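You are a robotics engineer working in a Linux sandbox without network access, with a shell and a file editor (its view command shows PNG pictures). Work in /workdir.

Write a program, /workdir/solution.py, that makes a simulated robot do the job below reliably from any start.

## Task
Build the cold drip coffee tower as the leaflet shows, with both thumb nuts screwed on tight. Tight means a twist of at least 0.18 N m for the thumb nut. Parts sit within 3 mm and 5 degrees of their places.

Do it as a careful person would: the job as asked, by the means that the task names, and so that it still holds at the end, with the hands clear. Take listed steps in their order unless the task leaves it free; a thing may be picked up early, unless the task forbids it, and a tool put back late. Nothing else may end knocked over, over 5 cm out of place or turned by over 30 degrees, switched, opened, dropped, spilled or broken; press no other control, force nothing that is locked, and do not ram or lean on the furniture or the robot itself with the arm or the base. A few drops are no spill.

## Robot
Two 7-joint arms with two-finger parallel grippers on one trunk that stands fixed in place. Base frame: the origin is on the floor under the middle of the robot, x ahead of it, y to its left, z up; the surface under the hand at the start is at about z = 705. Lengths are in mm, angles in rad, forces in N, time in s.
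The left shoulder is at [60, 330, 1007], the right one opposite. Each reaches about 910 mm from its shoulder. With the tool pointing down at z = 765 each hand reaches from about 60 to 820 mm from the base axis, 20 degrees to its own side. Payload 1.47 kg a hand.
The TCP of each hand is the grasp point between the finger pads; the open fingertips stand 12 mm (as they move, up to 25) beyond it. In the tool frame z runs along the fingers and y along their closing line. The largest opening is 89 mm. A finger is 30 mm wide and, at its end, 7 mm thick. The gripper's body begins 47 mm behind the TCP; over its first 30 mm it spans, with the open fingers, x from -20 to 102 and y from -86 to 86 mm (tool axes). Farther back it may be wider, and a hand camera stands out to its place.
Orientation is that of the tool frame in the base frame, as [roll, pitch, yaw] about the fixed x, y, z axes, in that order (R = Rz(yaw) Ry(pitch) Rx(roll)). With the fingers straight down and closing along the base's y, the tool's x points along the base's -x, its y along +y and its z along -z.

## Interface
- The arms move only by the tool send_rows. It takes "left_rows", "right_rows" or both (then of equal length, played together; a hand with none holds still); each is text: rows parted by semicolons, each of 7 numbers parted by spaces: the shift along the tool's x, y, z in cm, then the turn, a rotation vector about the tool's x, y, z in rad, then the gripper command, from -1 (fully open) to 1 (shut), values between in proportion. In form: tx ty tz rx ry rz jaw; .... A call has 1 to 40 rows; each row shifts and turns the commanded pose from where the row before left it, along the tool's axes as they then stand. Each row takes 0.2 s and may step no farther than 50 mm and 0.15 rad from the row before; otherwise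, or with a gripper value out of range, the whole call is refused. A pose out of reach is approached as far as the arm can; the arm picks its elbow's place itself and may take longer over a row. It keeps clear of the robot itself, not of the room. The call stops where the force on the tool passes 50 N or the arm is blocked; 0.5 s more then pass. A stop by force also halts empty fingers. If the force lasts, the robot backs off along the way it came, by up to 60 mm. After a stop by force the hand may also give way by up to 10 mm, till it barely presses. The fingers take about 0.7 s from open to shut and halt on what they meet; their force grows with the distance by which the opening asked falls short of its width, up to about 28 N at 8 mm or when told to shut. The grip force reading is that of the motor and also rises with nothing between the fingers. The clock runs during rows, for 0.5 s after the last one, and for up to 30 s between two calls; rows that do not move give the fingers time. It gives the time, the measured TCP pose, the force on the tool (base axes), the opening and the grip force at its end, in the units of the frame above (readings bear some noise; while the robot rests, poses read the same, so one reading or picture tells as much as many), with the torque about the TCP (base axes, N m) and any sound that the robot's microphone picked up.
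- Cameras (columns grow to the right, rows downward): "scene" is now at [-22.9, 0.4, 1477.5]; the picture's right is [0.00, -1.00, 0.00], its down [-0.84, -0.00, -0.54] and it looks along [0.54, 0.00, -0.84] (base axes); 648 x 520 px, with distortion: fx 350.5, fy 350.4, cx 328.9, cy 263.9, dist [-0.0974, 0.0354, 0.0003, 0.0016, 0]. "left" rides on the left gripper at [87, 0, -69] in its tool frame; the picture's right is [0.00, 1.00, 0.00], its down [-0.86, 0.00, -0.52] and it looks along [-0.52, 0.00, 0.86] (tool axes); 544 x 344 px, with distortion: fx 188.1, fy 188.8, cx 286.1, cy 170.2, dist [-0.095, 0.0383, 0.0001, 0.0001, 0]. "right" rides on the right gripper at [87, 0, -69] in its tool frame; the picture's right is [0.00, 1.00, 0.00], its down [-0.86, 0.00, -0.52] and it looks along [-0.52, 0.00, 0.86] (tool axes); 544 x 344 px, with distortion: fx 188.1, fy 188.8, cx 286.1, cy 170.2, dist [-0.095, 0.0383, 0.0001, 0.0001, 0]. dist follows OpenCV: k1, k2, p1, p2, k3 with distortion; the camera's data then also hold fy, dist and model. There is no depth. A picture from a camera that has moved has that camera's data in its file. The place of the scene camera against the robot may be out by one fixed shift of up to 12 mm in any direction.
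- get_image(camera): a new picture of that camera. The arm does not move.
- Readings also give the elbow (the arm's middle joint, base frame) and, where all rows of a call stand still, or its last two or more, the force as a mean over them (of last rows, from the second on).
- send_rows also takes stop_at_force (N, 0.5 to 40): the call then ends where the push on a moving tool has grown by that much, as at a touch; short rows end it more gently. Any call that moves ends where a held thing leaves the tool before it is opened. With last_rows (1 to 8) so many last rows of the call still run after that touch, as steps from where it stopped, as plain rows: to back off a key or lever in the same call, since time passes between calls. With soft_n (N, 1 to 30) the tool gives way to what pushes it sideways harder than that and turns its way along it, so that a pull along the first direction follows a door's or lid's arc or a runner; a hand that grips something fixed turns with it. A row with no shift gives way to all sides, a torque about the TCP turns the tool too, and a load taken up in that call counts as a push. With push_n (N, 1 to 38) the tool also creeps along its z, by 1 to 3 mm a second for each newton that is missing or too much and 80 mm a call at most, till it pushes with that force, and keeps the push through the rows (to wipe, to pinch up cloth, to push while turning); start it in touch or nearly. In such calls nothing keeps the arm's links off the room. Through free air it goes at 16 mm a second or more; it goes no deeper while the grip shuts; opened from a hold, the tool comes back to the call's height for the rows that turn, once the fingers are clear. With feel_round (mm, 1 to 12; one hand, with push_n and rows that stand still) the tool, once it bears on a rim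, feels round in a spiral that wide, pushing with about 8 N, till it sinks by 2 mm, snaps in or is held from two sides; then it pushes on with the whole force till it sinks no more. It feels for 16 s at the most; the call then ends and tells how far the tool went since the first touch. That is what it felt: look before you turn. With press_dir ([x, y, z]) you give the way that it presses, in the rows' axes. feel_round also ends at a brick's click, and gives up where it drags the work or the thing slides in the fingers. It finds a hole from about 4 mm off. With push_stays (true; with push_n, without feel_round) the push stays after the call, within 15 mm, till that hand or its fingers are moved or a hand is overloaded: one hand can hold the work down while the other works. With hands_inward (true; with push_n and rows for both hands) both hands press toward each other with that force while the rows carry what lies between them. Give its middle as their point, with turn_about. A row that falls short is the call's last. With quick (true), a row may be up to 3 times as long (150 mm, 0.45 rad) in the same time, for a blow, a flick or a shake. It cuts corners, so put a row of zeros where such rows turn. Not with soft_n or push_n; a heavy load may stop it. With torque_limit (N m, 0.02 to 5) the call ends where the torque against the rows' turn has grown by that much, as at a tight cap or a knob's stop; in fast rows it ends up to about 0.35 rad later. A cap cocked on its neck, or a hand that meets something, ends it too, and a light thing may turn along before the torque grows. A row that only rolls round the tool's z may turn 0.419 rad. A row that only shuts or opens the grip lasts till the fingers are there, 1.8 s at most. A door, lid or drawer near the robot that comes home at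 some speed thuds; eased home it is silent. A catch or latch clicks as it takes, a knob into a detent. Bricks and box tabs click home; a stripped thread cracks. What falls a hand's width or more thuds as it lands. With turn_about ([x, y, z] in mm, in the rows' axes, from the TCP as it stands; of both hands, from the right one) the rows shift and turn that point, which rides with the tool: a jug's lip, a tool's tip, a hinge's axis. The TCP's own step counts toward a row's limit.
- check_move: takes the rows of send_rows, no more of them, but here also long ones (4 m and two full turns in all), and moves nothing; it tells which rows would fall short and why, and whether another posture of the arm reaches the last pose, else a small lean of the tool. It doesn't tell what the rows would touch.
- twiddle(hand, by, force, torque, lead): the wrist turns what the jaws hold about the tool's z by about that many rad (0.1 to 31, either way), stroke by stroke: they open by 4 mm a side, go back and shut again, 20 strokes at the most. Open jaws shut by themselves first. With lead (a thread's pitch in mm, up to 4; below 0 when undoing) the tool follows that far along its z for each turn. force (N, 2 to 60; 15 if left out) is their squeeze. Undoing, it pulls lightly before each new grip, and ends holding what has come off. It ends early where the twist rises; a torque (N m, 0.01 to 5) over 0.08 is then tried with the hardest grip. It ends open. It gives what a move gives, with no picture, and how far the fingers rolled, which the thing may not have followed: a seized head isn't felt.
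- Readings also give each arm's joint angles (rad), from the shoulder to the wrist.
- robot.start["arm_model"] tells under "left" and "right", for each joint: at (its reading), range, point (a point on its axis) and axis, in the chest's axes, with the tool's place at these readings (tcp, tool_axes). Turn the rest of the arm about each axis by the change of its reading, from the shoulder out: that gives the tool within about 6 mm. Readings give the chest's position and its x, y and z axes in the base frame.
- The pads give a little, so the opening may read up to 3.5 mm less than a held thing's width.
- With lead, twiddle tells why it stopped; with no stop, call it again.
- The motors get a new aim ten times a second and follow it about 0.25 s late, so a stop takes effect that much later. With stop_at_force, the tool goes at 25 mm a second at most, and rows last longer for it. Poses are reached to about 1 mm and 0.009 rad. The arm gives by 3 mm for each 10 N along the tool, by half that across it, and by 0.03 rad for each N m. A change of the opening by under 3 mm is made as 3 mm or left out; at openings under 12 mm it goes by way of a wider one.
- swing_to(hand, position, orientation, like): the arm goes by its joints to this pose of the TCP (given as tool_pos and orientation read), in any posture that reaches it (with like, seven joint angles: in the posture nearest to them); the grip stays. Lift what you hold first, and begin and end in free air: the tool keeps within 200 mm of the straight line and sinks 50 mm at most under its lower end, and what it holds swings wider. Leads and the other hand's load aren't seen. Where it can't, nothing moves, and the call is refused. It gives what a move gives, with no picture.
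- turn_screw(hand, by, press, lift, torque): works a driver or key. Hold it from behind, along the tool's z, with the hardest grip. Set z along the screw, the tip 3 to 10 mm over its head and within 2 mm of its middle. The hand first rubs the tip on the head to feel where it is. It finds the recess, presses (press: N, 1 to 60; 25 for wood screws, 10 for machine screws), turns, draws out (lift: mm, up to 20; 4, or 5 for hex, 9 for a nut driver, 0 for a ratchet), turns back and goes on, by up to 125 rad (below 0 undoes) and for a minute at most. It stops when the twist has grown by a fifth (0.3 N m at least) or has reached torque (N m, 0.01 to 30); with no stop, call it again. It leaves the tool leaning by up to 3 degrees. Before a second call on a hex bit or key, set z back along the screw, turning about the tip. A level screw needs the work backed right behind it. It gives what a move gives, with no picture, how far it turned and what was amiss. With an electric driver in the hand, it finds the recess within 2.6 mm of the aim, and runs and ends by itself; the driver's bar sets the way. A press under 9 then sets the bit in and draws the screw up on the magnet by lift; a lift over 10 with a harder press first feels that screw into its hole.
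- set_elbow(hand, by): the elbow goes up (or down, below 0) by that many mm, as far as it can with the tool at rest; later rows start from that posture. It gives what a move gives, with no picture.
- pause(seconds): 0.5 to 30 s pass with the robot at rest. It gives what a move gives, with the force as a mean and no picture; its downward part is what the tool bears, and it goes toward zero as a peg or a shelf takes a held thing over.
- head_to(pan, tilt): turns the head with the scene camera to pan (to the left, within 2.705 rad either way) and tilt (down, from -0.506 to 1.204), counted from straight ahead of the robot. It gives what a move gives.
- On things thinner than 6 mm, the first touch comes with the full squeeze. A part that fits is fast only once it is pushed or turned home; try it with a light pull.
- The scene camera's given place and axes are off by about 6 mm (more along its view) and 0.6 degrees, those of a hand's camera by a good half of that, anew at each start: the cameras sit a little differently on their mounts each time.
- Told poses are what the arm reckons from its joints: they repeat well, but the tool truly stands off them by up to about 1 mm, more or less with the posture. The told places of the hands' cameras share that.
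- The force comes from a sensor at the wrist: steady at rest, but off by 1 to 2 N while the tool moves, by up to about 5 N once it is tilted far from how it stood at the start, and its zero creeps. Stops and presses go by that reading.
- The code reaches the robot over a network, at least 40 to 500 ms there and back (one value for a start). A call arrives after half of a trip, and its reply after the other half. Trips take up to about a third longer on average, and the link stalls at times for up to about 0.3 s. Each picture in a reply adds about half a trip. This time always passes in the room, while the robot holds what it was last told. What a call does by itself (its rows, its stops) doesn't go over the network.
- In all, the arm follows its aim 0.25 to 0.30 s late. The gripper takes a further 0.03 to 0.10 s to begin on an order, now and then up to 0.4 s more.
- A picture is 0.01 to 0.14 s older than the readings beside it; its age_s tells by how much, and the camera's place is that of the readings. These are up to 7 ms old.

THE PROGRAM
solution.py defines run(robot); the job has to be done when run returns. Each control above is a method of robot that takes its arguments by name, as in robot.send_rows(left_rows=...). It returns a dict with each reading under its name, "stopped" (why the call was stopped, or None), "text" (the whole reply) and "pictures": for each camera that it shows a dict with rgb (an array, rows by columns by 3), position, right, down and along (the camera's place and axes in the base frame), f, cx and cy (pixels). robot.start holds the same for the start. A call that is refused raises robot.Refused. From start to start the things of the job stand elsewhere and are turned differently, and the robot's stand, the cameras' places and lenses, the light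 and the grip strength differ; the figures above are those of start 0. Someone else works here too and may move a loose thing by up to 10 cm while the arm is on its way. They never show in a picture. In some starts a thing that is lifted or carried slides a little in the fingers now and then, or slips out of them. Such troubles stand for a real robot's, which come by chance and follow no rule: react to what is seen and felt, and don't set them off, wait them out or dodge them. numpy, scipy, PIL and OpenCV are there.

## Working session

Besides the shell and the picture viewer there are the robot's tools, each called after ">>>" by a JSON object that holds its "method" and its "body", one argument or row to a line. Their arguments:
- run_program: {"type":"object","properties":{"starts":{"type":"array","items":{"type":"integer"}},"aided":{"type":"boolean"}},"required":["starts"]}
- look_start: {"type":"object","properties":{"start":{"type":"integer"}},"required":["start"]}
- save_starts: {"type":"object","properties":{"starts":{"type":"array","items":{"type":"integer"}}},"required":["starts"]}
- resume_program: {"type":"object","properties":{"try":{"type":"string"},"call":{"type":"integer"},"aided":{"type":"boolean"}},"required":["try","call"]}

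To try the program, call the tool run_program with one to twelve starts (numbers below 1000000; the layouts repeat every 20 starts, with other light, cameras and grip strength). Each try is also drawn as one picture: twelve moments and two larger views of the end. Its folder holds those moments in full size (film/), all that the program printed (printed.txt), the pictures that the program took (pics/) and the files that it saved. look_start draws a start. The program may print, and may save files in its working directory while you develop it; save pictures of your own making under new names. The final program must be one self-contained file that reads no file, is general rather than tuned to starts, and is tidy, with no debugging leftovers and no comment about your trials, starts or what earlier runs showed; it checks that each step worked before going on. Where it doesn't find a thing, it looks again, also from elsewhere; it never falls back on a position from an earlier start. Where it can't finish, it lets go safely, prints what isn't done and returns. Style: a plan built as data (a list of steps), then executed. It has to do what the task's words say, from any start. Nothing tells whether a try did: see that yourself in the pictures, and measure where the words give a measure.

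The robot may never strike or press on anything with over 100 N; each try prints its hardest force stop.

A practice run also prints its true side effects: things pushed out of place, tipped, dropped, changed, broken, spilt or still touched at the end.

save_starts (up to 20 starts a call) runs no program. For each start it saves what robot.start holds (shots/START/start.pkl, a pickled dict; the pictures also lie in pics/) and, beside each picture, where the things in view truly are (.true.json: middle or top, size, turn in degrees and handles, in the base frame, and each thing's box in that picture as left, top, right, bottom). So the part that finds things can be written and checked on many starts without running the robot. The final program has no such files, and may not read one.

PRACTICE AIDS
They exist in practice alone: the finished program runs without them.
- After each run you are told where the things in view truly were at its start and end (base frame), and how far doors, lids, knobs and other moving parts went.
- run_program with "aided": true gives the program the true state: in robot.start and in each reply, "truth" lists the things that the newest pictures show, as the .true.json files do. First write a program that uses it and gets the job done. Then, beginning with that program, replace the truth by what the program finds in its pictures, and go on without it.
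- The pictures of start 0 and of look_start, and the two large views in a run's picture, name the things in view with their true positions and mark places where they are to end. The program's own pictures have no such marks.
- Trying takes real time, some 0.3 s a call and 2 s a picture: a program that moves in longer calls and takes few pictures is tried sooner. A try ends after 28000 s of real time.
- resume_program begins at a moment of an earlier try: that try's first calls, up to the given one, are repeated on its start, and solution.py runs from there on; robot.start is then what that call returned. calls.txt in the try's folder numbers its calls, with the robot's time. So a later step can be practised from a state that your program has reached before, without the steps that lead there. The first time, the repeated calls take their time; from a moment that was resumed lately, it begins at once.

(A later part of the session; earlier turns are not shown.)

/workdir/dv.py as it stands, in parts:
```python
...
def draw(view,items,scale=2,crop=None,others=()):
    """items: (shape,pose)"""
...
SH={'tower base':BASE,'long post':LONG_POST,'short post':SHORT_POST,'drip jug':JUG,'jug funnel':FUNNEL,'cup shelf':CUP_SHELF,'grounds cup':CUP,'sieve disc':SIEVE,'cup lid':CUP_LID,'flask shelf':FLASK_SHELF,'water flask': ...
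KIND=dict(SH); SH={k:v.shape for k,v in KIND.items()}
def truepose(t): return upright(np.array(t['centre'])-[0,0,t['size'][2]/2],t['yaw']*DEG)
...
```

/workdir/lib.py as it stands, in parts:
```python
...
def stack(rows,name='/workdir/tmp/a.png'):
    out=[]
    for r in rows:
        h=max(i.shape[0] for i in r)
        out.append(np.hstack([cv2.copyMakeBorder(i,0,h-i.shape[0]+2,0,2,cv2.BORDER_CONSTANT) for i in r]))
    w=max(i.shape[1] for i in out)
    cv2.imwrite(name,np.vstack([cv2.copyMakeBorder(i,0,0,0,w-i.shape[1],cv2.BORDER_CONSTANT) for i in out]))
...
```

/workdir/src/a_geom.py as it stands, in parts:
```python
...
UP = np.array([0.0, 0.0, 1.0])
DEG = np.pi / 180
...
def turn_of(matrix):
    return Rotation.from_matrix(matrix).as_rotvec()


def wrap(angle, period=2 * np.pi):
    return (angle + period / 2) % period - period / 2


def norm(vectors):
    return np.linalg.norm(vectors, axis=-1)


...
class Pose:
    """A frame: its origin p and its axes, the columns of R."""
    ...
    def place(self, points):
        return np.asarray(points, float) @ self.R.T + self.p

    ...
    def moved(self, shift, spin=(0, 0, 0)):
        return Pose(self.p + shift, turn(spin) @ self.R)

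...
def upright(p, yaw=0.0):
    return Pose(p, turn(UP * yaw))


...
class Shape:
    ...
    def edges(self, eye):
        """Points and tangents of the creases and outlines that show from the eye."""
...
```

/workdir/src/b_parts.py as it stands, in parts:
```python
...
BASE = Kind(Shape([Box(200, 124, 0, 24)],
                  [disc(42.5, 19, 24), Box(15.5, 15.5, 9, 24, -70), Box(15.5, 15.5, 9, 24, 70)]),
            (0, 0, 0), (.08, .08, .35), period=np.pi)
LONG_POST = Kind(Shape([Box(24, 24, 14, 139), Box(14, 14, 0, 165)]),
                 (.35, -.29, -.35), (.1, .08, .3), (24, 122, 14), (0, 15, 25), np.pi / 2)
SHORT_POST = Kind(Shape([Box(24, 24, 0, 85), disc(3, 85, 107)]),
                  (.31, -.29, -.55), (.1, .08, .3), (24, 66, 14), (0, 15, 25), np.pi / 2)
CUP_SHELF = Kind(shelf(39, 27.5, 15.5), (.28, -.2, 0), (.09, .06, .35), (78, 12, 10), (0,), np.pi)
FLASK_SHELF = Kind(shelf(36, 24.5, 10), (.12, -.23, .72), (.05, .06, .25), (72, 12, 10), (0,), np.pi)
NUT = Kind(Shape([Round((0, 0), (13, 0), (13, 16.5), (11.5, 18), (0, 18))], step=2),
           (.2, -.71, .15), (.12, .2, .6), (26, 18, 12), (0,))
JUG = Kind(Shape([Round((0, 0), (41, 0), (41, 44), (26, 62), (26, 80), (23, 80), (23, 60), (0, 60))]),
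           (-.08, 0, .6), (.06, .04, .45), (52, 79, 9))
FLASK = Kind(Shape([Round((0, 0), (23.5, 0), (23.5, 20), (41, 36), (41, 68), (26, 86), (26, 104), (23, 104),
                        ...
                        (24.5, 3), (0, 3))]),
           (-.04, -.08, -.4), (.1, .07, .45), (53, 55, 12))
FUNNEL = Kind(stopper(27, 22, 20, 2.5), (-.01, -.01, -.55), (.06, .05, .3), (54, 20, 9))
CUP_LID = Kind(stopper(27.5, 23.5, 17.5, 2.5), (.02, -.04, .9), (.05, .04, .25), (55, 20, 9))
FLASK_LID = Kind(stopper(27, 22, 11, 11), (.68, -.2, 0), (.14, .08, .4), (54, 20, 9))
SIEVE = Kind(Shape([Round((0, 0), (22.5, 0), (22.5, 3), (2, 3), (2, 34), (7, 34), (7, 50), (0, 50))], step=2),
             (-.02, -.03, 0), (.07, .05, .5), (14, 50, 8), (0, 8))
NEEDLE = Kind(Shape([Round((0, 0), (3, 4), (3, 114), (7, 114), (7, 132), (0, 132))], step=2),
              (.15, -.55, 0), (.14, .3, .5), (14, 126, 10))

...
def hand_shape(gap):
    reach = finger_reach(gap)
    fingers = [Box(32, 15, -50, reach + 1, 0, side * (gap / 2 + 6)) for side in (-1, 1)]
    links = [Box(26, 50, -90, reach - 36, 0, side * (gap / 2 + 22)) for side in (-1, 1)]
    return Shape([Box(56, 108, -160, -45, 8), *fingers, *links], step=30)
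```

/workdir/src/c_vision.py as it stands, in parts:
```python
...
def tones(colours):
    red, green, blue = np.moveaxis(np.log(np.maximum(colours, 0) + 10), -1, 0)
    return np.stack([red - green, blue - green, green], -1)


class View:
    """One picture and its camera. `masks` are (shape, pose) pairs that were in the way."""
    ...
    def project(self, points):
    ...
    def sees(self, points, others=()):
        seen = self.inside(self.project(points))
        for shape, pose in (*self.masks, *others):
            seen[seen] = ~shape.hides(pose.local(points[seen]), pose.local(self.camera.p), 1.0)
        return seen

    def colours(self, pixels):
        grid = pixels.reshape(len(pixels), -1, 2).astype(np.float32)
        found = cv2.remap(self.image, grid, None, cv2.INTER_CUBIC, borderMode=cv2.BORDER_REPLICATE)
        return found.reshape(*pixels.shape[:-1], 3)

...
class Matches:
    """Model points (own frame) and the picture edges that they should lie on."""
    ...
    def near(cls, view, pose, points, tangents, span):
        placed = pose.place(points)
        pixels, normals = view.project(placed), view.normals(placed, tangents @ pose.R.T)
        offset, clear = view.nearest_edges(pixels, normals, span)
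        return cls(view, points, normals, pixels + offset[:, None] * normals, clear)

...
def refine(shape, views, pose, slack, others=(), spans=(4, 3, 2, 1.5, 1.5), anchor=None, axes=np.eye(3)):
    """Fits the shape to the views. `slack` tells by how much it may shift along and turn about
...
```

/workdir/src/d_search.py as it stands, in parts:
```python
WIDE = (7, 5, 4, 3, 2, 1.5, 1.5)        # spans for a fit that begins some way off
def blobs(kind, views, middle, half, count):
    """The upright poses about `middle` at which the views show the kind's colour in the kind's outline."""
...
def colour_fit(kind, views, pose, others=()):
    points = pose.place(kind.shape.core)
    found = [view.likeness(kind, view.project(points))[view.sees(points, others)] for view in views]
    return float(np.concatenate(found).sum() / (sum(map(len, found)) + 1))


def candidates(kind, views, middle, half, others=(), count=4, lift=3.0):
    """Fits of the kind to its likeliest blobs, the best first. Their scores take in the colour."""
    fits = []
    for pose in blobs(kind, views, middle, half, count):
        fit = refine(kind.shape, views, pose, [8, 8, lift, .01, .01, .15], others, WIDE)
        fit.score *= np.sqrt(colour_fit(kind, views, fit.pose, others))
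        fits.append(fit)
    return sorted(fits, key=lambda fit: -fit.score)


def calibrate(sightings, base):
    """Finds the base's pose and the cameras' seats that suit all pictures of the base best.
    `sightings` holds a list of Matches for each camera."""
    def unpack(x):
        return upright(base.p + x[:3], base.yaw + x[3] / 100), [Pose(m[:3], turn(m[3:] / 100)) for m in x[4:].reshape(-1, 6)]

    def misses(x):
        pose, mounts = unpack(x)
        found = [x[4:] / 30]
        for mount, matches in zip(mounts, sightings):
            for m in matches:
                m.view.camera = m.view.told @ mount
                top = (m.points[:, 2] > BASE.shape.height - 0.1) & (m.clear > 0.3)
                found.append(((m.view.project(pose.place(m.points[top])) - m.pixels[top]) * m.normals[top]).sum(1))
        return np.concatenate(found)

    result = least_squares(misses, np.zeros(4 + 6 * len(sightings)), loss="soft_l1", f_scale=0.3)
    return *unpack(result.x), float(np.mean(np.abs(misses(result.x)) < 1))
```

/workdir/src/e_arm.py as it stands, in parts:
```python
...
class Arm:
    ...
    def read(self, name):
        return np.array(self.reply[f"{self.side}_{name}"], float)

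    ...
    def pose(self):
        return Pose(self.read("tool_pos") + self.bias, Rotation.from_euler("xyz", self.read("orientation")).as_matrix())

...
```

```bash
cd /workdir; cat >> src/d_search.py <<'E'


def calibrate_on(base, view_sets):
    """Calibrates each camera by its set of views. Returns the base's pose, the seats and the share of edges met."""
    sightings = []
    for views in view_sets:
        found = [candidates(BASE, [view], base.p, (45, 45), count=1, lift=10) for view in views]
        sightings.append([fits[0].matches[0] for fits in found if fits and fits[0].score > 0.3])
        if len(sightings[-1]) < len(views) - 2:
            return base, [], 0.0
    for matches in sightings:       # the base looks the same either way round
        for m in matches:
            placed = norm(m.view.project(base.place(m.points)) - m.pixels).sum()
            if norm(m.view.project(base.place(m.points * [-1, -1, 1])) - m.pixels).sum() < placed:
                m.points = m.points * [-1, -1, 1]
    base, mounts, _ = calibrate(sightings, base)
    sightings = [[Matches.near(m.view, base, *m.view.edges(BASE.shape, base), 1.5) for m in matches] for matches in sightings]
    return calibrate(sightings, base)
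E
cat > tmp/t8.py <<'E'
import sys; sys.path.insert(0,'/workdir')
from dv import *
def load(n):
    log=pickle.load(open(glob.glob(f'runs/0{"09" if n<10 else "10"}_start{n}/log.pkl')[0],'rb'))
    V={}
    for h in('left','right'):
        V[h]=[]
        for x in log[h]:
            v=View(x['pic']); v.masks.append((hand_shape(round(x['gap'])),Pose(*x['pose']))); V[h].append(v)
    return log,V
if __name__=='__main__':
  out={}
  for n in range(20):
    log,V=load(n); T=json.load(open(f'shots/{n}/pics/000_scene.true.json'))['things']
    b=truepose([t for t in T if t['name']=='tower base'][0]); t0=time.time()
    g=Pose(*log['base']); g=upright((*g.p[:2],705),g.yaw)
    base,mounts,q=calibrate_on(g,[V['left'][:7],V['right'][:7]])
    print(n,round(time.time()-t0,1),round(q,2),base.p-b.p,round(wrap(base.yaw-b.yaw,np.pi)/DEG,1),[(np.round(m.p,1).tolist(),np.round(turn_of(m.R)/DEG,2).tolist()) for m in mounts])
    out[n]=((base.p,base.R),[(m.p,m.R) for m in mounts])
  pickle.dump(out,open('tmp/cal.pkl','wb'))
E
python3 tmp/t8.py
```

```text
0 4.0 0.97 [-0.4   0.07 -0.74] -0.2 [([-0.8, 2.1, 0.1], [-0.64, 0.05, 0.08]), ([-3.4, 2.6, -3.6], [-0.1, -0.09, 0.05])]
1 4.1 0.99 [-0.17  0.07 -0.07] -0.4 [([3.4, 1.4, 4.5], [-0.17, 0.2, 0.23]), ([-0.2, 0.1, -1.1], [0.03, 0.45, -0.08])]
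2 3.9 0.98 [ 0.27 -0.19 -0.4 ] -0.2 [([-3.2, -2.4, -1.5], [-0.07, -0.02, -0.14]), ([0.3, 2.8, 2.7], [-0.45, 0.27, 0.08])]
3 3.7 0.99 [-0.23 -0.45 -0.54] -0.4 [([2.0, -5.5, -8.7], [-0.08, -0.11, 0.04]), ([1.1, 0.6, -3.7], [-0.12, 0.01, -0.28])]
4 3.8 0.97 [-0.86  0.73 -0.3 ] -0.5 [([2.2, -1.8, -4.5], [-0.12, -0.15, -0.24]), ([3.6, 1.9, -7.2], [0.19, -0.12, -0.13])]
5 3.8 0.99 [ 0.59  0.2  -0.88] 0.4 [([2.3, 3.6, -9.4], [-0.11, 0.11, -0.27]), ([-0.1, 0.6, -0.5], [-0.3, -0.21, -0.16])]
6 3.8 0.99 [-0.02 -0.27 -0.82] -0.3 [([0.2, 3.3, 6.3], [-0.14, -0.32, -0.03]), ([1.8, 2.9, -5.2], [-0.15, 0.08, 0.39])]
7 3.9 0.94 [-1.07  0.3  -0.45] -0.4 [([0.0, -0.6, 2.6], [0.04, 0.31, 0.11]), ([-5.2, -0.1, -3.5], [-0.7, 0.82, -0.63])]
8 3.9 0.98 [-0.57  0.86 -0.31] 0.0 [([0.3, 1.9, -0.4], [-0.49, 0.61, -0.36]), ([-0.7, 3.5, 2.4], [-0.2, -0.42, 0.22])]
9 3.9 0.94 [-1.25 -0.34 -1.9 ] -0.4 [([2.1, 1.8, 3.1], [-0.33, 0.28, -0.15]), ([1.6, 1.3, 0.9], [-0.44, -0.15, -0.21])]
10 3.9 0.97 [-0.95  0.76 -1.13] -0.5 [([-1.8, 0.6, -9.8], [-0.17, -0.27, -0.13]), ([2.9, -0.4, -7.7], [-0.09, -0.4, 0.25])]
11 3.8 0.99 [ 0.04 -0.04 -0.52] 0.3 [([0.4, -0.2, -5.3], [-0.62, 0.12, -0.11]), ([-1.2, 2.0, 3.6], [0.07, 0.21, -0.22])]
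12 4.0 0.99 [-0.74 -0.09 -0.14] 0.2 [([-3.5, 1.9, 5.6], [0.24, 0.1, 0.16]), ([1.9, 0.2, 3.8], [-0.15, 0.17, 0.07])]
13 4.0 0.99 [-0.87  0.57 -0.58] 0.3 [([-1.5, -1.7, 1.3], [-0.31, 0.25, 0.04]), ([4.6, 2.1, -1.9], [-0.04, 0.14, 0.45])]
14 3.9 0.97 [ 0.63 -0.17 -0.8 ] 0.2 [([1.3, -1.6, 5.0], [-0.01, 0.14, 0.17]), ([-0.1, 0.8, -6.4], [-0.42, 0.25, 0.36])]
15 4.0 0.99 [-0.06 -0.32 -1.07] -0.2 [([4.7, -4.3, 1.8], [-0.19, 0.21, -0.1]), ([-2.6, 1.5, 2.5], [-0.06, -0.07, 0.09])]
16 3.8 0.98 [ 0.17  1.01 -0.5 ] -0.0 [([0.8, 1.3, 3.0], [-0.26, 0.01, -0.09]), ([0.9, -1.6, 1.7], [-0.08, -0.2, 0.02])]
17 3.8 0.94 [ 0.66  0.4  -1.41] -0.7 [([-1.7, -4.0, -1.7], [-0.69, 0.01, 0.28]), ([2.6, -3.6, -1.4], [0.3, -0.68, 0.25])]
18 3.8 0.99 [ 0.37 -0.32 -0.39] -0.3 [([2.4, 0.1, -3.4], [0.45, 0.06, -0.08]), ([-3.7, -3.4, 0.7], [0.06, 0.69, -0.32])]
19 3.8 0.99 [ 0.08 -0.84 -0.28] 0.5 [([-1.8, 0.2, -4.2], [0.27, 0.37, 0.18]), ([1.4, 1.3, 0.9], [0.14, 0.22, 0.1])]
```

```bash
cd /workdir; cat > tmp/t9.py <<'E'
import sys; sys.path.insert(0,'/workdir'); sys.path.insert(0,'/workdir/tmp')
from dv import *
from t8 import load
cal=pickle.load(open('tmp/cal.pkl','rb'))
def setup(n):
    log,V=load(n); base=Pose(*cal[n][0])
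    for h,m in zip(('left','right'),cal[n][1]):
        for v in V[h]: v.camera=v.told@Pose(*m)
        pts=base.place([(x,y,24) for x in(-85,-55,55,85) for y in(-45,-25,25,45)])
        grey=np.median(np.vstack([v.colours(v.project(pts))[v.sees(pts)] for v in V[h][:7]]),0)
        for v in V[h]: v.grey=grey
    T=json.load(open(f'shots/{n}/pics/000_scene.true.json'))['things']
    return base,V,T
if __name__=='__main__':
  res={}
  for n in map(int,sys.argv[1:]):
    base,V,T=setup(n); t0=time.time()
    for name,kind in KIND.items():
        if kind is BASE: continue
        tr=[truepose(t) for t in T if t['name']==name]
        side=1 if tr[0].p[1]>base.p[1] else -1
        views=V['left' if side>0 else 'right'][7:]
        z=base.p[2]+(12 if 'shelf' in name else 4)
        fits=candidates(kind,views,(450,base.p[1]+side*290,z),(280,260),count=6)
        row=[(f.score,min(norm(f.pose.p-t.p) for t in tr),f.pose.p) for f in fits]
        good=[r for r in row if r[1]<5]; bad=[r for r in row if r[1]>=15]
        if name=='thumb nut': bad=[r for r in bad if not 70<r[1]<90]
        res.setdefault(name,[]).append((n,max([r[0] for r in good]+[0]),max([r[0] for r in bad]+[0]),good[0][1] if good else -1))
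    print(n,round(time.time()-t0,1),end='; ')
  print()
  for k,v in res.items(): print(f'{k:13s}',' '.join(f'{100*g:2.0f}/{100*b:<2.0f}' for n,g,b,e in v),'err',np.round(max(e for *_,e in v),1))
E
python3 tmp/t9.py 0 1 2 3 4 5 6 7 8 9 > tmp/o1.txt & python3 tmp/t9.py 10 11 12 13 14 15 16 17 18 19 > tmp/o2.txt; wait; cat tmp/o1.txt tmp/o2.txt
```

```text
0 5.5; 1 5.6; 2 5.5; 3 5.3; 4 5.4; 5 5.5; 6 5.3; 7 5.3; 8 5.3; 9 5.1; 
long post     22/23 38/14 39/14 53/26 47/20  0/18 48/22 22/16 39/9  45/19 err 3.7
short post    42/33 32/16 16/16 45/34 19/21 35/19 44/29 35/29 32/17 18/30 err 4.8
drip jug      45/26 52/45 49/46 39/35 46/22 43/31 48/26 44/35 43/34 47/43 err 1.5
jug funnel    34/18 35/21 37/20 33/18 36/20 40/21 40/21 37/19 36/11 36/20 err 1.8
cup shelf     53/17 50/14 41/16 37/15 35/15  0/17 46/16 54/18 44/17 52/15 err 3.8
grounds cup   37/22 41/15 41/19 33/19 38/17 36/19 39/20 41/16 38/21 38/18 err 4.8
sieve disc    50/20 53/12 49/15 46/12 50/15 58/16 55/17 52/13 49/11 51/12 err 2.3
cup lid       46/16 54/12 52/10 36/10 52/12 52/15 26/11 48/12 54/9  45/12 err 2.4
flask shelf   36/10 45/9  50/9  46/9  40/8  40/7  35/6  48/14 59/12 48/10 err 3.5
water flask   48/48 53/55 50/48 39/42 44/49 48/52 44/49 44/45 47/43 46/49 err 1.9
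valve needle  42/16 39/11 47/13 41/11 45/9  44/10 41/12 44/10 38/11 45/12 err 4.6
flask lid     63/14 65/12 67/14 69/10 61/16 64/17 60/13 58/13 66/16 65/15 err 2.9
thumb nut     53/13 51/0  49/7  51/10 52/12 56/13 52/8  42/12 48/16 48/11 err 4.2
10 5.2; 11 5.3; 12 5.2; 13 5.3; 14 5.2; 15 5.1; 16 5.2; 17 5.2; 18 5.3; 19 5.1; 
long post     44/18 41/18 51/27 41/19 42/22 45/20 43/16 46/23 28/18 54/23 err 4.7
short post    44/19  0/18  0/32 20/16 45/23 36/22 38/29 17/18 41/19 29/27 err 4.9
drip jug      50/43 45/43 45/28 51/27 44/30 51/45 48/31 41/35 50/47 45/43 err 2.0
jug funnel    40/23 36/20 41/17 38/18 37/17 34/18 37/20 39/22 40/20 37/19 err 1.9
cup shelf     51/13 51/14 51/17 51/15 54/16 54/12  0/17 27/14 33/11 51/15 err 3.4
grounds cup   40/18 38/23 41/20 41/20 35/16 37/20 36/19 40/21 41/20 37/15 err 4.2
sieve disc    54/13 49/15 52/16 51/16 49/13 54/14 49/14 55/14 49/14 53/17 err 1.9
cup lid       42/9  46/0  43/10 46/15 44/7  49/18 44/11 36/11 42/11 48/10 err 2.0
flask shelf   41/7  35/7  40/9  27/4  23/6  41/7  43/12 44/7  35/9  37/7  err 1.9
water flask   48/50 34/46 40/45 48/27 43/46 49/35 47/48 39/42 49/52 44/46 err 2.7
valve needle  46/15 42/13 44/16 39/10 42/8  39/9  48/9  42/13 44/12 45/12 err 3.8
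flask lid     63/16 65/14 58/14 66/12 62/11 66/12 65/12 61/13 65/13 67/15 err 2.6
thumb nut     50/11 47/13 50/13  0/14 51/11 49/6  51/10 48/0  49/11 51/11 err 3.0
```

```bash
cd /workdir; cat > tmp/t10.py <<'E'
import sys; sys.path.insert(0,'/workdir'); sys.path.insert(0,'/workdir/tmp')
from dv import *
from t9 import setup
res={}
for n in range(20):
    base,V,T=setup(n)
    allp=[(SH[t['name']],truepose(t)) for t in T]
    for i,t in enumerate(T):
        kind=KIND[t['name']]
        if kind is BASE or t['tilt']>3: continue
        P=truepose(t); views=V['left' if P.p[1]>base.p[1] else 'right'][7:]
        f=refine(kind.shape,views,P,[3,3,3,.01,.01,.05],allp[:i]+allp[i+1:],(2,1.5,1.5,1.5))
        res.setdefault(t['name'],[]).append(np.r_[f.pose.p-P.p,f.score,colour_fit(kind,views,f.pose)])
for k,v in res.items(): print(f'{k:13s}',np.mean(v,0),np.std(v,0),np.min(v,0)[3:])
rows=[]
for n in (5,11,13):
    base,V,T=setup(n)
    rows.append([draw(v,[(SH[t['name']],truepose(t)) for t in T if 'post' in t['name'] or 'nut' in t['name']],3,8)[::-1,::-1] for v in V['right'][7:]])
stack(rows)
E
python3 tmp/t10.py
```

```text
long post     [ 0.1   0.49 -0.75  0.62  0.5 ] [0.79 0.67 0.8  0.05 0.08] [0.51 0.28]
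short post    [-0.15  0.22 -0.48  0.55  0.54] [0.76 0.69 0.86 0.04 0.07] [0.45 0.38]
drip jug      [ 0.48 -0.1  -0.01  0.56  0.67] [0.69 0.58 0.75 0.03 0.07] [0.47 0.53]
jug funnel    [ 0.67  0.53 -0.18  0.44  0.71] [0.58 0.62 0.63 0.02 0.02] [0.4  0.69]
cup shelf     [-0.38  0.07 -0.52  0.61  0.75] [0.55 0.51 0.56 0.03 0.05] [0.58 0.62]
grounds cup   [ 0.03  0.19 -0.18  0.56  0.54] [0.64 0.44 0.8  0.03 0.02] [0.47 0.49]
sieve disc    [-0.32  0.37 -0.73  0.6   0.66] [0.59 0.53 1.01 0.06 0.03] [0.51 0.61]
cup lid       [-0.27  0.2  -0.74  0.63  0.5 ] [0.58 0.71 0.46 0.04 0.09] [0.53 0.22]
flask shelf   [-0.12  0.4  -1.03  0.74  0.32] [0.72 0.77 0.58 0.03 0.11] [0.68 0.09]
water flask   [ 0.43  0.36 -0.85  0.57  0.68] [0.85 0.47 0.48 0.03 0.09] [0.51 0.49]
valve needle  [-1.51 -0.4  -1.18  0.59  0.53] [0.87 0.93 0.92 0.03 0.02] [0.53 0.49]
flask lid     [-0.89  0.46 -1.99  0.7   0.75] [0.66 0.59 0.48 0.03 0.05] [0.64 0.63]
thumb nut     [ 0.14  0.79 -1.62  0.55  0.68] [0.61 0.62 1.67 0.03 0.03] [0.5  0.59]
```

View /workdir/tmp/a.png

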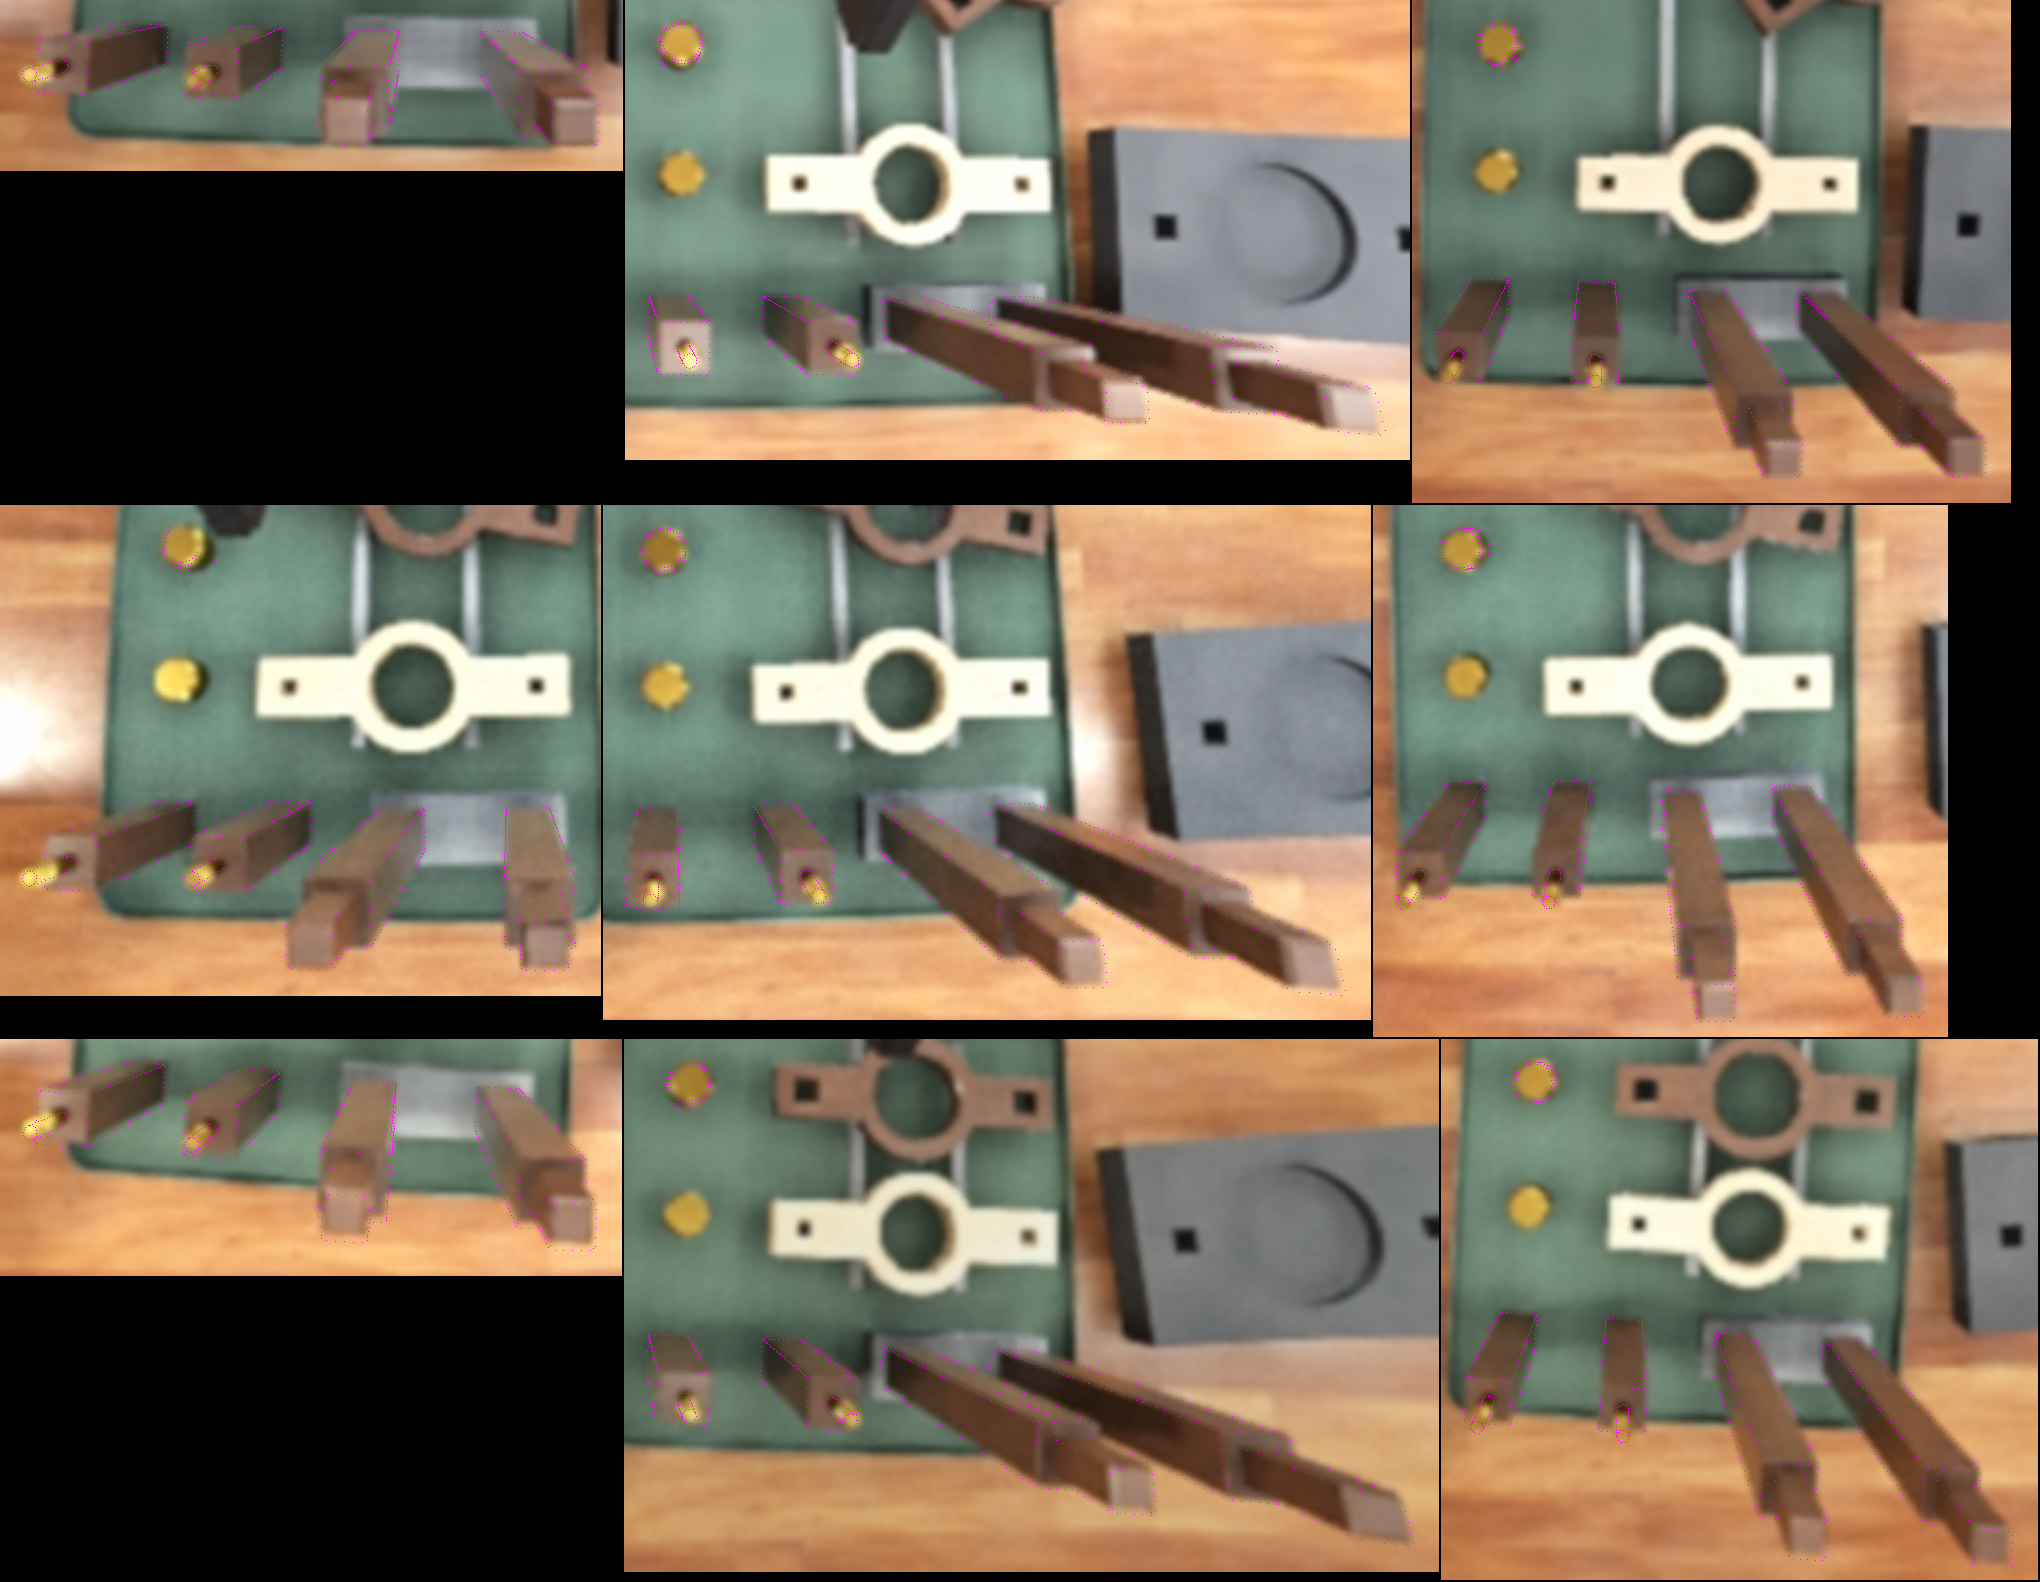

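```bash
cd /workdir; cat > tmp/t11.py <<'E'
import sys; sys.path.insert(0,'/workdir'); sys.path.insert(0,'/workdir/tmp')
from dv import *
from t9 import setup
res={}
for n in range(20):
    base,V,T=setup(n)
    allp=[(SH[t['name']],truepose(t)) for t in T]
    for i,t in enumerate(T):
        kind=KIND[t['name']]
        if t['tilt']>3: continue
        P=truepose(t); views=V['left' if P.p[1]>base.p[1] else 'right'][4:]
        pts=P.place(kind.shape.core)
        for v in views:
            s=v.sees(pts,allp[:i]+allp[i+1:])
            if s.any(): res.setdefault(t['name'],[]).append(tones(v.colours(v.project(pts)))[s]-tones(v.grey))
for k,v in res.items():
    v=np.vstack(v); q=np.percentile(v,[10,50,90],axis=0); print(f'{k:13s}',q.T.round(2).tolist(),KIND[k].tone,KIND[k].spread)
E
python3 tmp/t11.py
```

```text
tower base    [[-0.01, 0.0, 0.02], [-0.02, -0.0, 0.01], [-0.25, -0.02, 0.09]] (0, 0, 0) (0.08, 0.08, 0.35)
long post     [[0.19, 0.32, 0.43], [-0.35, -0.28, -0.15], [-0.87, -0.44, -0.14]] (0.35, -0.29, -0.35) (0.1, 0.08, 0.3)
short post    [[0.15, 0.26, 0.34], [-0.32, -0.26, -0.19], [-0.8, -0.51, -0.18]] (0.31, -0.29, -0.55) (0.1, 0.08, 0.3)
drip jug      [[-0.11, -0.06, -0.0], [-0.05, -0.02, 0.0], [0.26, 0.48, 0.64]] (-0.08, 0, 0.6) (0.06, 0.04, 0.45)
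jug funnel    [[-0.06, 0.0, 0.02], [-0.05, -0.01, 0.02], [-0.92, -0.57, -0.37]] (-0.01, -0.01, -0.55) (0.06, 0.05, 0.3)
cup shelf     [[0.19, 0.27, 0.32], [-0.24, -0.19, -0.15], [-0.67, -0.12, 0.05]] (0.28, -0.2, 0) (0.09, 0.06, 0.35)
grounds cup   [[-0.14, -0.0, 0.04], [-0.11, -0.05, -0.02], [-0.85, -0.38, 0.21]] (-0.04, -0.08, -0.4) (0.1, 0.07, 0.45)
sieve disc    [[-0.03, 0.01, 0.03], [-0.05, -0.02, -0.0], [-0.6, 0.07, 0.3]] (-0.02, -0.03, 0) (0.07, 0.05, 0.5)
cup lid       [[-0.0, 0.02, 0.04], [-0.08, -0.05, -0.01], [0.4, 0.62, 0.7]] (0.02, -0.04, 0.9) (0.05, 0.04, 0.25)
flask shelf   [[0.02, 0.06, 0.1], [-0.2, -0.15, -0.07], [0.34, 0.61, 0.69]] (0.12, -0.23, 0.72) (0.05, 0.06, 0.25)
water flask   [[-0.1, -0.05, -0.0], [-0.05, -0.01, 0.0], [0.33, 0.52, 0.65]] (-0.08, 0, 0.6) (0.06, 0.04, 0.45)
valve needle  [[-0.04, 0.1, 0.24], [-0.83, -0.48, -0.07], [-0.44, -0.02, 0.35]] (0.15, -0.55, 0) (0.14, 0.3, 0.5)
flask lid     [[0.53, 0.65, 0.78], [-0.27, -0.23, -0.19], [-0.82, -0.09, 0.03]] (0.68, -0.2, 0) (0.14, 0.08, 0.4)
thumb nut     [[0.07, 0.22, 0.29], [-0.89, -0.76, -0.51], [-0.59, 0.06, 0.31]] (0.2, -0.71, 0.15) (0.12, 0.2, 0.6)
```

```bash
cd /workdir; python3 - <<'E'
s=open('src/b_parts.py').read()
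for a,b in [("(.35, -.29, -.35), (.1, .08, .3)","(.33, -.28, -.42), (.1, .08, .35)"),("(.31, -.29, -.55), (.1, .08, .3)","(.28, -.27, -.52), (.1, .08, .35)"),
("(.28, -.2, 0), (.09, .06, .35)","(.27, -.19, -.1), (.09, .06, .35)"),("(.12, -.23, .72), (.05, .06, .25)","(.08, -.17, .65), (.06, .08, .3)"),
("(.2, -.71, .15)","(.21, -.74, .05)"),("(-.08, 0, .6), (.06, .04, .45)","(-.07, -.01, .5), (.06, .04, .4)"),("(-.04, -.08, -.4)","(-.01, -.05, -.4)"),
("(.02, -.04, .9), (.05, .04, .25)","(.02, -.05, .72), (.05, .05, .3)"),("(.68, -.2, 0)","(.66, -.22, -.05)"),("(-.02, -.03, 0)","(0, -.02, .05)"),("(.15, -.55, 0)","(.12, -.5, 0)")]:
    assert a in s,a; s=s.replace(a,b)
open('src/b_parts.py','w').write(s)
s=open('src/d_search.py').read()
i=s.index('def candidates'); j=s.index('def calibrate(')
s=s[:i]+'''def judged(kind, views, pose, slack, others=(), spans=WIDE):
    """A fit whose score takes in the colour."""
    fit = refine(kind.shape, views, pose, slack, others, spans)
    fit.score *= np.sqrt(colour_fit(kind, views, fit.pose, others))
    return fit


def polished(kind, views, fit, slack, others=()):
    """Fits again from poses round about, as long as that finds a better one."""
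    middle, lean = kind.shape.middle, min(slack[3], 0.12)
    nudges = [(5 * way, 0 * way) for way in np.eye(3)]
    nudges += [(0 * UP, lean * way) for way in np.eye(3)[:2] if lean > 0.03]
    nudges += [(0 * UP, UP * min(0.4, 8 / np.hypot(*kind.shape.points[:, :2].max(0))))] * bool(kind.period)
    for _ in range(3):
        start = fit
        for shift, spin in nudges:
            for sign in (1, -1):
                pose = fit.pose.moved(sign * shift, sign * spin)
                pose.p += fit.pose.R @ middle - pose.R @ middle
                trial = judged(kind, views, pose, slack, others, (4, 3, 2, 1.5))
                fit = trial if trial.score > fit.score + 0.01 else fit
        if fit is start:
            break
    return fit


def candidates(kind, views, middle, half, slack, others=(), count=4):
    """Fits of the kind to its likeliest blobs, the best first."""
    twists = (-30 * DEG, 0, 30 * DEG) if kind.period == np.pi / 2 else (0,)
    fits = [max((judged(kind, views, pose.moved(0, UP * twist), slack, others) for twist in twists), key=lambda f: f.score)
            for pose in blobs(kind, views, middle, half, count)]
    return sorted(fits, key=lambda fit: -fit.score)


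'''+s[j:]
s=s.replace("candidates(BASE, [view], base.p, (45, 45), count=1, lift=10)","candidates(BASE, [view], base.p, (45, 45), [8, 8, 10, .01, .01, .15], count=1)")
open('src/d_search.py','w').write(s)
s=open('tmp/t9.py').read()
s=s.replace("fits=candidates(kind,views,(450,base.p[1]+side*290,z),(280,260),count=6)","""lean=.15 if 'shelf' in name else .02; slack=[8,8,4 if 'shelf' in name else 1.5,lean,lean,.2]
        fits=candidates(kind,views,(450,base.p[1]+side*290,z),(280,260),slack,count=8 if 'post' in name else 4)
        fits=[polished(kind,views,f,slack) for f in fits[:len(tr)+2] if f.score>0.12]
        fits=[f for f in fits if -4<f.pose.p[2]-base.p[2]<18]""")
s=s.replace("res.setdefault(name,[]).append((n,max([r[0] for r in good]+[0])","if len(tr)==2: good=[max([(f.score,norm(f.pose.p-t.p)) for f in fits if norm(f.pose.p-t.p)<5]+[(0,0)]) for t in tr]; good=[min(good)]\n        if name=='cup shelf': good=[r for r in row if r[1]<12]\n        res.setdefault(name,[]).append((n,max([r[0] for r in good]+[0])")
open('tmp/t9.py','w').write(s)
E
python3 tmp/t9.py 0 1 2 3 4 5 6 7 8 9 > tmp/o1.txt & python3 tmp/t9.py 10 11 12 13 14 15 16 17 18 19 > tmp/o2.txt; wait; cat tmp/o1.txt tmp/o2.txt
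cat > tmp/t12.py <<'E'
import sys; sys.path.insert(0,'/workdir'); sys.path.insert(0,'/workdir/tmp')
from dv import *
from t9 import setup
for n in (0,1,8):
    base,V,T=setup(n); pts=base.place([(x,y,24) for x in(-85,-55,55,85) for y in(-45,-25,25,45)])
    for h in V: print(n,h,[int(np.median(v.colours(v.project(pts))[v.sees(pts)][:,1])) for v in V[h] if v.sees(pts).any()],[int(v.image.mean()) for v in V[h]])
E
python3 tmp/t12.py
```

```text
0 19.2; 1 17.5; 2 16.9; 3 18.3; 4 16.9; 5 17.4; 6 16.9; 7 18.2; 8 19.7; 9 18.2; 
long post     48/25 37/20 37/16 52/27 50/0   0/19 46/0  39/18 38/0  46/20 err 3.5
short post    45/27 35/0  31/19 47/0  47/28 34/26 47/26 38/29 34/23 42/32 err 3.3
drip jug      47/30 55/0  48/0  40/0  49/0  51/18 47/14 47/30 44/0  47/0  err 2.6
jug funnel    35/14 35/21 38/19 35/13 36/20 40/21 40/20 39/19 37/0  36/20 err 1.9
cup shelf     55/17 52/19 47/0  48/21 52/17 32/20 53/21 55/18 48/21 53/18 err 5.8
grounds cup   41/0  46/13 43/21 37/13 42/12 40/14 39/21 44/0  42/0  42/18 err 3.1
sieve disc    50/14 55/0  50/15 46/0  51/0  59/14 56/13 54/0   0/0  57/0  err 2.3
cup lid       57/24 67/0  61/0  45/0  62/0  62/22 33/0  63/16 64/18 59/0  err 2.4
flask shelf   66/0  70/13 74/15 68/14 65/12 68/0  67/0  70/15 72/0  70/15 err 3.3
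water flask   49/27 55/0  49/0  41/25 47/0  48/0  44/0  48/0  49/0  48/0  err 1.8
valve needle  42/20 38/0  46/14 41/12  0/0  43/0  41/0  42/0  39/23 44/0  err 4.7
flask lid     66/13 66/13 69/0  71/17 64/16 65/17 63/14 59/0  68/16 67/15 err 2.8
thumb nut     54/0  52/0  50/0  50/0  53/0  56/0  53/0  46/0  49/0  48/0  err 3.4
10 15.4; 11 17.2; 12 15.5; 13 16.6; 14 15.2; 15 17.7; 16 18.7; 17 17.5; 18 17.1; 19 16.5; 
long post     40/19 42/30 52/0   0/20 43/0  45/35 43/17 46/17 46/0  54/0  err 2.6
short post    42/30 42/29 44/27 37/20 48/28 44/29 40/0  42/0  43/24 43/31 err 2.2
drip jug      50/0  49/16 49/0  52/28 47/0  50/16 50/0  44/0  52/18 48/0  err 2.2
jug funnel    41/21 41/0  41/17 39/17 36/16 37/0  37/20 39/22 40/20 38/18 err 2.1
cup shelf     53/14 52/17 53/20 52/16 56/20 55/14  0/17 48/15 43/13 54/16 err 2.0
grounds cup   40/18 43/16  0/0  44/0  38/16 40/0  41/19 44/0  45/0  42/0  err 2.5
sieve disc    57/0  54/0  53/0  53/14 50/0  57/12 51/0   0/0  50/0  53/0  err 1.6
cup lid       53/0  59/0  58/0  55/0  54/0  55/0  57/0  49/0  53/0  63/0  err 1.9
flask shelf   67/0  65/14 63/14 55/0  50/0  69/13 71/20 72/12 66/0  61/0  err 1.9
water flask   50/24 47/0  44/0  50/30 45/0  47/0  49/0  43/0  50/0  48/0  err 2.7
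valve needle   0/17 42/15  0/17 38/0  42/0  38/0  46/0  42/12 43/17 43/15 err 3.8
flask lid     66/17 68/16 59/14 69/0  65/15 68/14 68/13 65/16 68/15 70/16 err 2.7
thumb nut     51/0  48/0  52/12 48/0  55/0  52/0  52/0  49/0  49/0  52/0  err 3.9
0 left [114, 127, 132, 113, 124, 123, 121, 125, 124, 122] [125, 129, 143, 116, 122, 127, 133, 140, 137, 135]
0 right [116, 120, 123, 126, 119, 126, 127, 120, 130, 131] [128, 123, 131, 133, 126, 130, 139, 120, 118, 126]
1 left [108, 127, 108, 123, 114, 118, 124, 115, 113, 110] [118, 125, 119, 124, 117, 119, 134, 123, 121, 118]
1 right [114, 122, 127, 114, 119, 108, 116, 122, 123, 113] [127, 125, 140, 123, 129, 113, 128, 128, 124, 117]
8 left [112, 102, 110, 108, 107, 107, 123, 117, 118, 110] [123, 108, 124, 116, 113, 114, 133, 130, 127, 123]
8 right [104, 107, 117, 106, 105, 92, 94, 98, 113, 103] [114, 112, 126, 116, 114, 100, 105, 100, 106, 102]
```

```bash
cd /workdir; cat > tmp/t13.py <<'E'
import sys; sys.path.insert(0,'/workdir'); sys.path.insert(0,'/workdir/tmp')
from dv import *
from t9 import setup
rows=[]
for n,name in ((12,'grounds cup'),(8,'sieve disc'),(17,'sieve disc'),(4,'valve needle'),(10,'valve needle'),(5,'long post'),(13,'long post'),(16,'cup shelf'),(5,'cup shelf'),(6,'cup lid')):
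    base,V,T=setup(n); kind=KIND[name]
    tr=[truepose(t) for t in T if t['name']==name]
    side=1 if tr[0].p[1]>base.p[1] else -1
    views=V['left' if side>0 else 'right'][7:]
    z=base.p[2]+(12 if 'shelf' in name else 4)
    lean=.15 if 'shelf' in name else .02; slack=[8,8,4 if 'shelf' in name else 1.5,lean,lean,.2]
    near=lambda P:min((P.p-t.p for t in tr),key=norm).round(1).tolist()
    print(n,name,[t['tilt'] for t in T if t['name']==name],'blobs',[near(P) for P in blobs(kind,views,(450,base.p[1]+side*290,z),(280,260),8 if 'post' in name else 3)])
    fits=candidates(kind,views,(450,base.p[1]+side*290,z),(280,260),slack,count=8 if 'post' in name else 4)
    print('   ',[(round(f.score,2),near(f.pose)) for f in fits[:4]])
    fits=[polished(kind,views,f,slack) for f in fits[:len(tr)+1]]
    print('   ',[(round(f.score,2),near(f.pose),round(f.pose.tilt/DEG)) for f in fits])
    if 'shelf' in name or 'lid' in name: rows.append([draw(v,[(kind.shape,fits[0].pose)],3,20)[::-1,::-1] for v in views])
stack(rows)
E
python3 tmp/t13.py
```

```text
12 grounds cup [0] blobs [[-119.5, -197.6, -0.1], [-173.5, -209.6, -0.1], [-134.5, -200.6, -0.1]]
    [(np.float64(0.15), [-197.9, -78.8, 0.1]), (np.float64(0.12), [-116.5, -196.9, -0.3]), (np.float64(0.1), [-182.3, -208.6, -0.5]), (np.float64(0.09), [-129.3, -198.3, 0.8])]
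    [(np.float64(0.2), [-193.1, -84.8, -10.0], 12), (np.float64(0.12), [-116.5, -196.9, -0.3], 1)]
8 sieve disc [0] blobs [[85.4, -254.8, -0.3], [1.4, -263.8, -0.3], [7.4, -2.8, -0.3]]
    [(np.float64(0.11), [89.4, -249.2, -0.3]), (np.float64(0.08), [-2.1, -260.9, 1.1]), (np.float64(0.06), [91.4, -288.9, 0.2]), (np.float64(0.05), [-1.7, 0.2, -0.3])]
    [(np.float64(0.16), [91.7, -248.4, -0.5], 3), (np.float64(0.16), [-0.5, -253.1, -2.1], 8)]
17 sieve disc [0] blobs [[7.4, -4.2, -1.4], [73.4, -274.2, -1.4], [-16.6, -283.2, -1.4]]
    [(np.float64(0.11), [-12.5, -276.5, 0.9]), (np.float64(0.1), [77.8, -273.9, 1.4]), (np.float64(0.09), [1.4, 1.5, -1.9]), (np.float64(0.08), [76.2, -311.1, -1.0])]
    [(np.float64(0.15), [-11.1, -272.3, 10.7], 1), (np.float64(0.14), [73.6, -268.6, 12.7], 6)]
4 valve needle [2] blobs [[-121.4, -85.7, -0.3], [-1.4, 4.3, -0.3], [-97.4, -88.7, -0.3]]
    [(np.float64(0.45), [-3.4, 2.3, -2.8]), (np.float64(0.09), [-118.8, -82.6, -1.8]), (np.float64(0.09), [-98.1, -83.0, 1.6]), (np.float64(0.08), [-67.8, 213.3, 2.2])]
    [(np.float64(0.45), [-3.4, 2.3, -2.8], 2), (np.float64(0.09), [-118.8, -82.6, -1.8], 4)]
10 valve needle [2] blobs [[1.6, 1.4, -1.1], [-139.4, 67.4, -1.1], [-121.4, 199.4, -1.1]]
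    [(np.float64(0.44), [-2.7, -0.7, -2.3]), (np.float64(0.13), [-137.8, 68.7, -1.6]), (np.float64(0.12), [-133.1, -35.2, -1.3]), (np.float64(0.11), [-126.6, 198.8, 0.8])]
    [(np.float64(0.45), [5.7, -3.1, -4.2], 2), (np.float64(0.16), [-141.5, 69.0, -0.4], 2)]
5 long post [0, 0] blobs [[-3.0, -0.8, -1.4], [75.0, -309.8, -1.4], [20.0, 31.2, -1.4], [-192.0, 35.2, -1.4], [-4.0, 55.2, -1.4], [6.0, -309.8, -1.4], [18.0, 20.2, -1.4], [-105.0, -189.8, -1.4]]
    [(np.float64(0.42), [0.8, 1.5, -1.0]), (np.float64(0.19), [-198.0, -32.1, -0.0]), (np.float64(0.16), [3.2, -312.1, -1.8]), (np.float64(0.15), [13.0, 24.1, 2.5])]
    [(np.float64(0.42), [0.8, 1.5, -1.0], 0), (np.float64(0.19), [-198.0, -32.1, -0.0], 2), (np.float64(0.16), [3.2, -312.1, -1.8], 2)]
13 long post [0, 0] blobs [[-2.0, 2.6, -1.1], [-8.0, -69.4, -1.1], [27.0, 25.6, -1.1], [-12.0, -1.4, -1.1], [-11.0, -138.4, -1.1], [-338.0, -102.4, -1.1], [-26.0, -189.4, -1.1], [49.0, -282.4, -1.1]]
    [(np.float64(0.43), [-0.9, 0.5, -0.3]), (np.float64(0.18), [-6.9, -69.5, -6.6]), (np.float64(0.17), [-5.2, 1.0, 2.9]), (np.float64(0.15), [-332.7, -94.4, -1.2])]
    [(np.float64(0.43), [-0.9, 0.5, -0.3], 0), (np.float64(0.21), [-6.2, -69.9, -11.9], 1), (np.float64(0.21), [-4.6, 3.3, 3.4], 6)]
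16 cup shelf [13] blobs [[-54.6, -227.5, 5.5], [-81.6, -203.5, 5.5], [-45.6, -152.5, 5.5]]
    [(np.float64(0.15), [-59.5, -228.1, -0.2]), (np.float64(0.14), [-90.8, -251.9, -3.5]), (np.float64(0.13), [-43.4, -151.9, -0.3]), (np.float64(0.12), [-81.4, -199.8, 5.4])]
    [(np.float64(0.15), [-59.5, -228.1, -0.2], 22), (np.float64(0.17), [-90.2, -256.7, -5.2], 17)]
5 cup shelf [8] blobs [[-2.6, 3.6, 1.1], [-71.6, -257.4, 1.1], [-71.6, -206.4, 1.1]]
    [(np.float64(0.31), [-2.9, 2.0, 3.0]), (np.float64(0.19), [-76.6, -256.6, -7.8]), (np.float64(0.13), [-75.5, -204.4, -6.9]), (np.float64(0.1), [-45.7, -199.0, -8.6])]
    [(np.float64(0.32), [-2.0, 2.4, 4.9], 2), (np.float64(0.2), [-78.0, -256.7, -9.7], 33)]
6 cup lid [0] blobs [[-0.3, 0.4, -0.8], [-9.3, 12.4, -0.8], [-12.3, -8.6, -0.8]]
    [(np.float64(0.33), [-0.5, -0.2, -0.6]), (np.float64(0.1), [-9.3, -3.9, 0.9]), (np.float64(0.1), [-8.9, 5.0, -0.9]), (np.float64(0.05), [132.8, 224.2, -1.0])]
    [(np.float64(0.33), [-0.5, -0.2, -0.6], 1), (np.float64(0.33), [-0.5, -0.2, -0.4], 1)]
```

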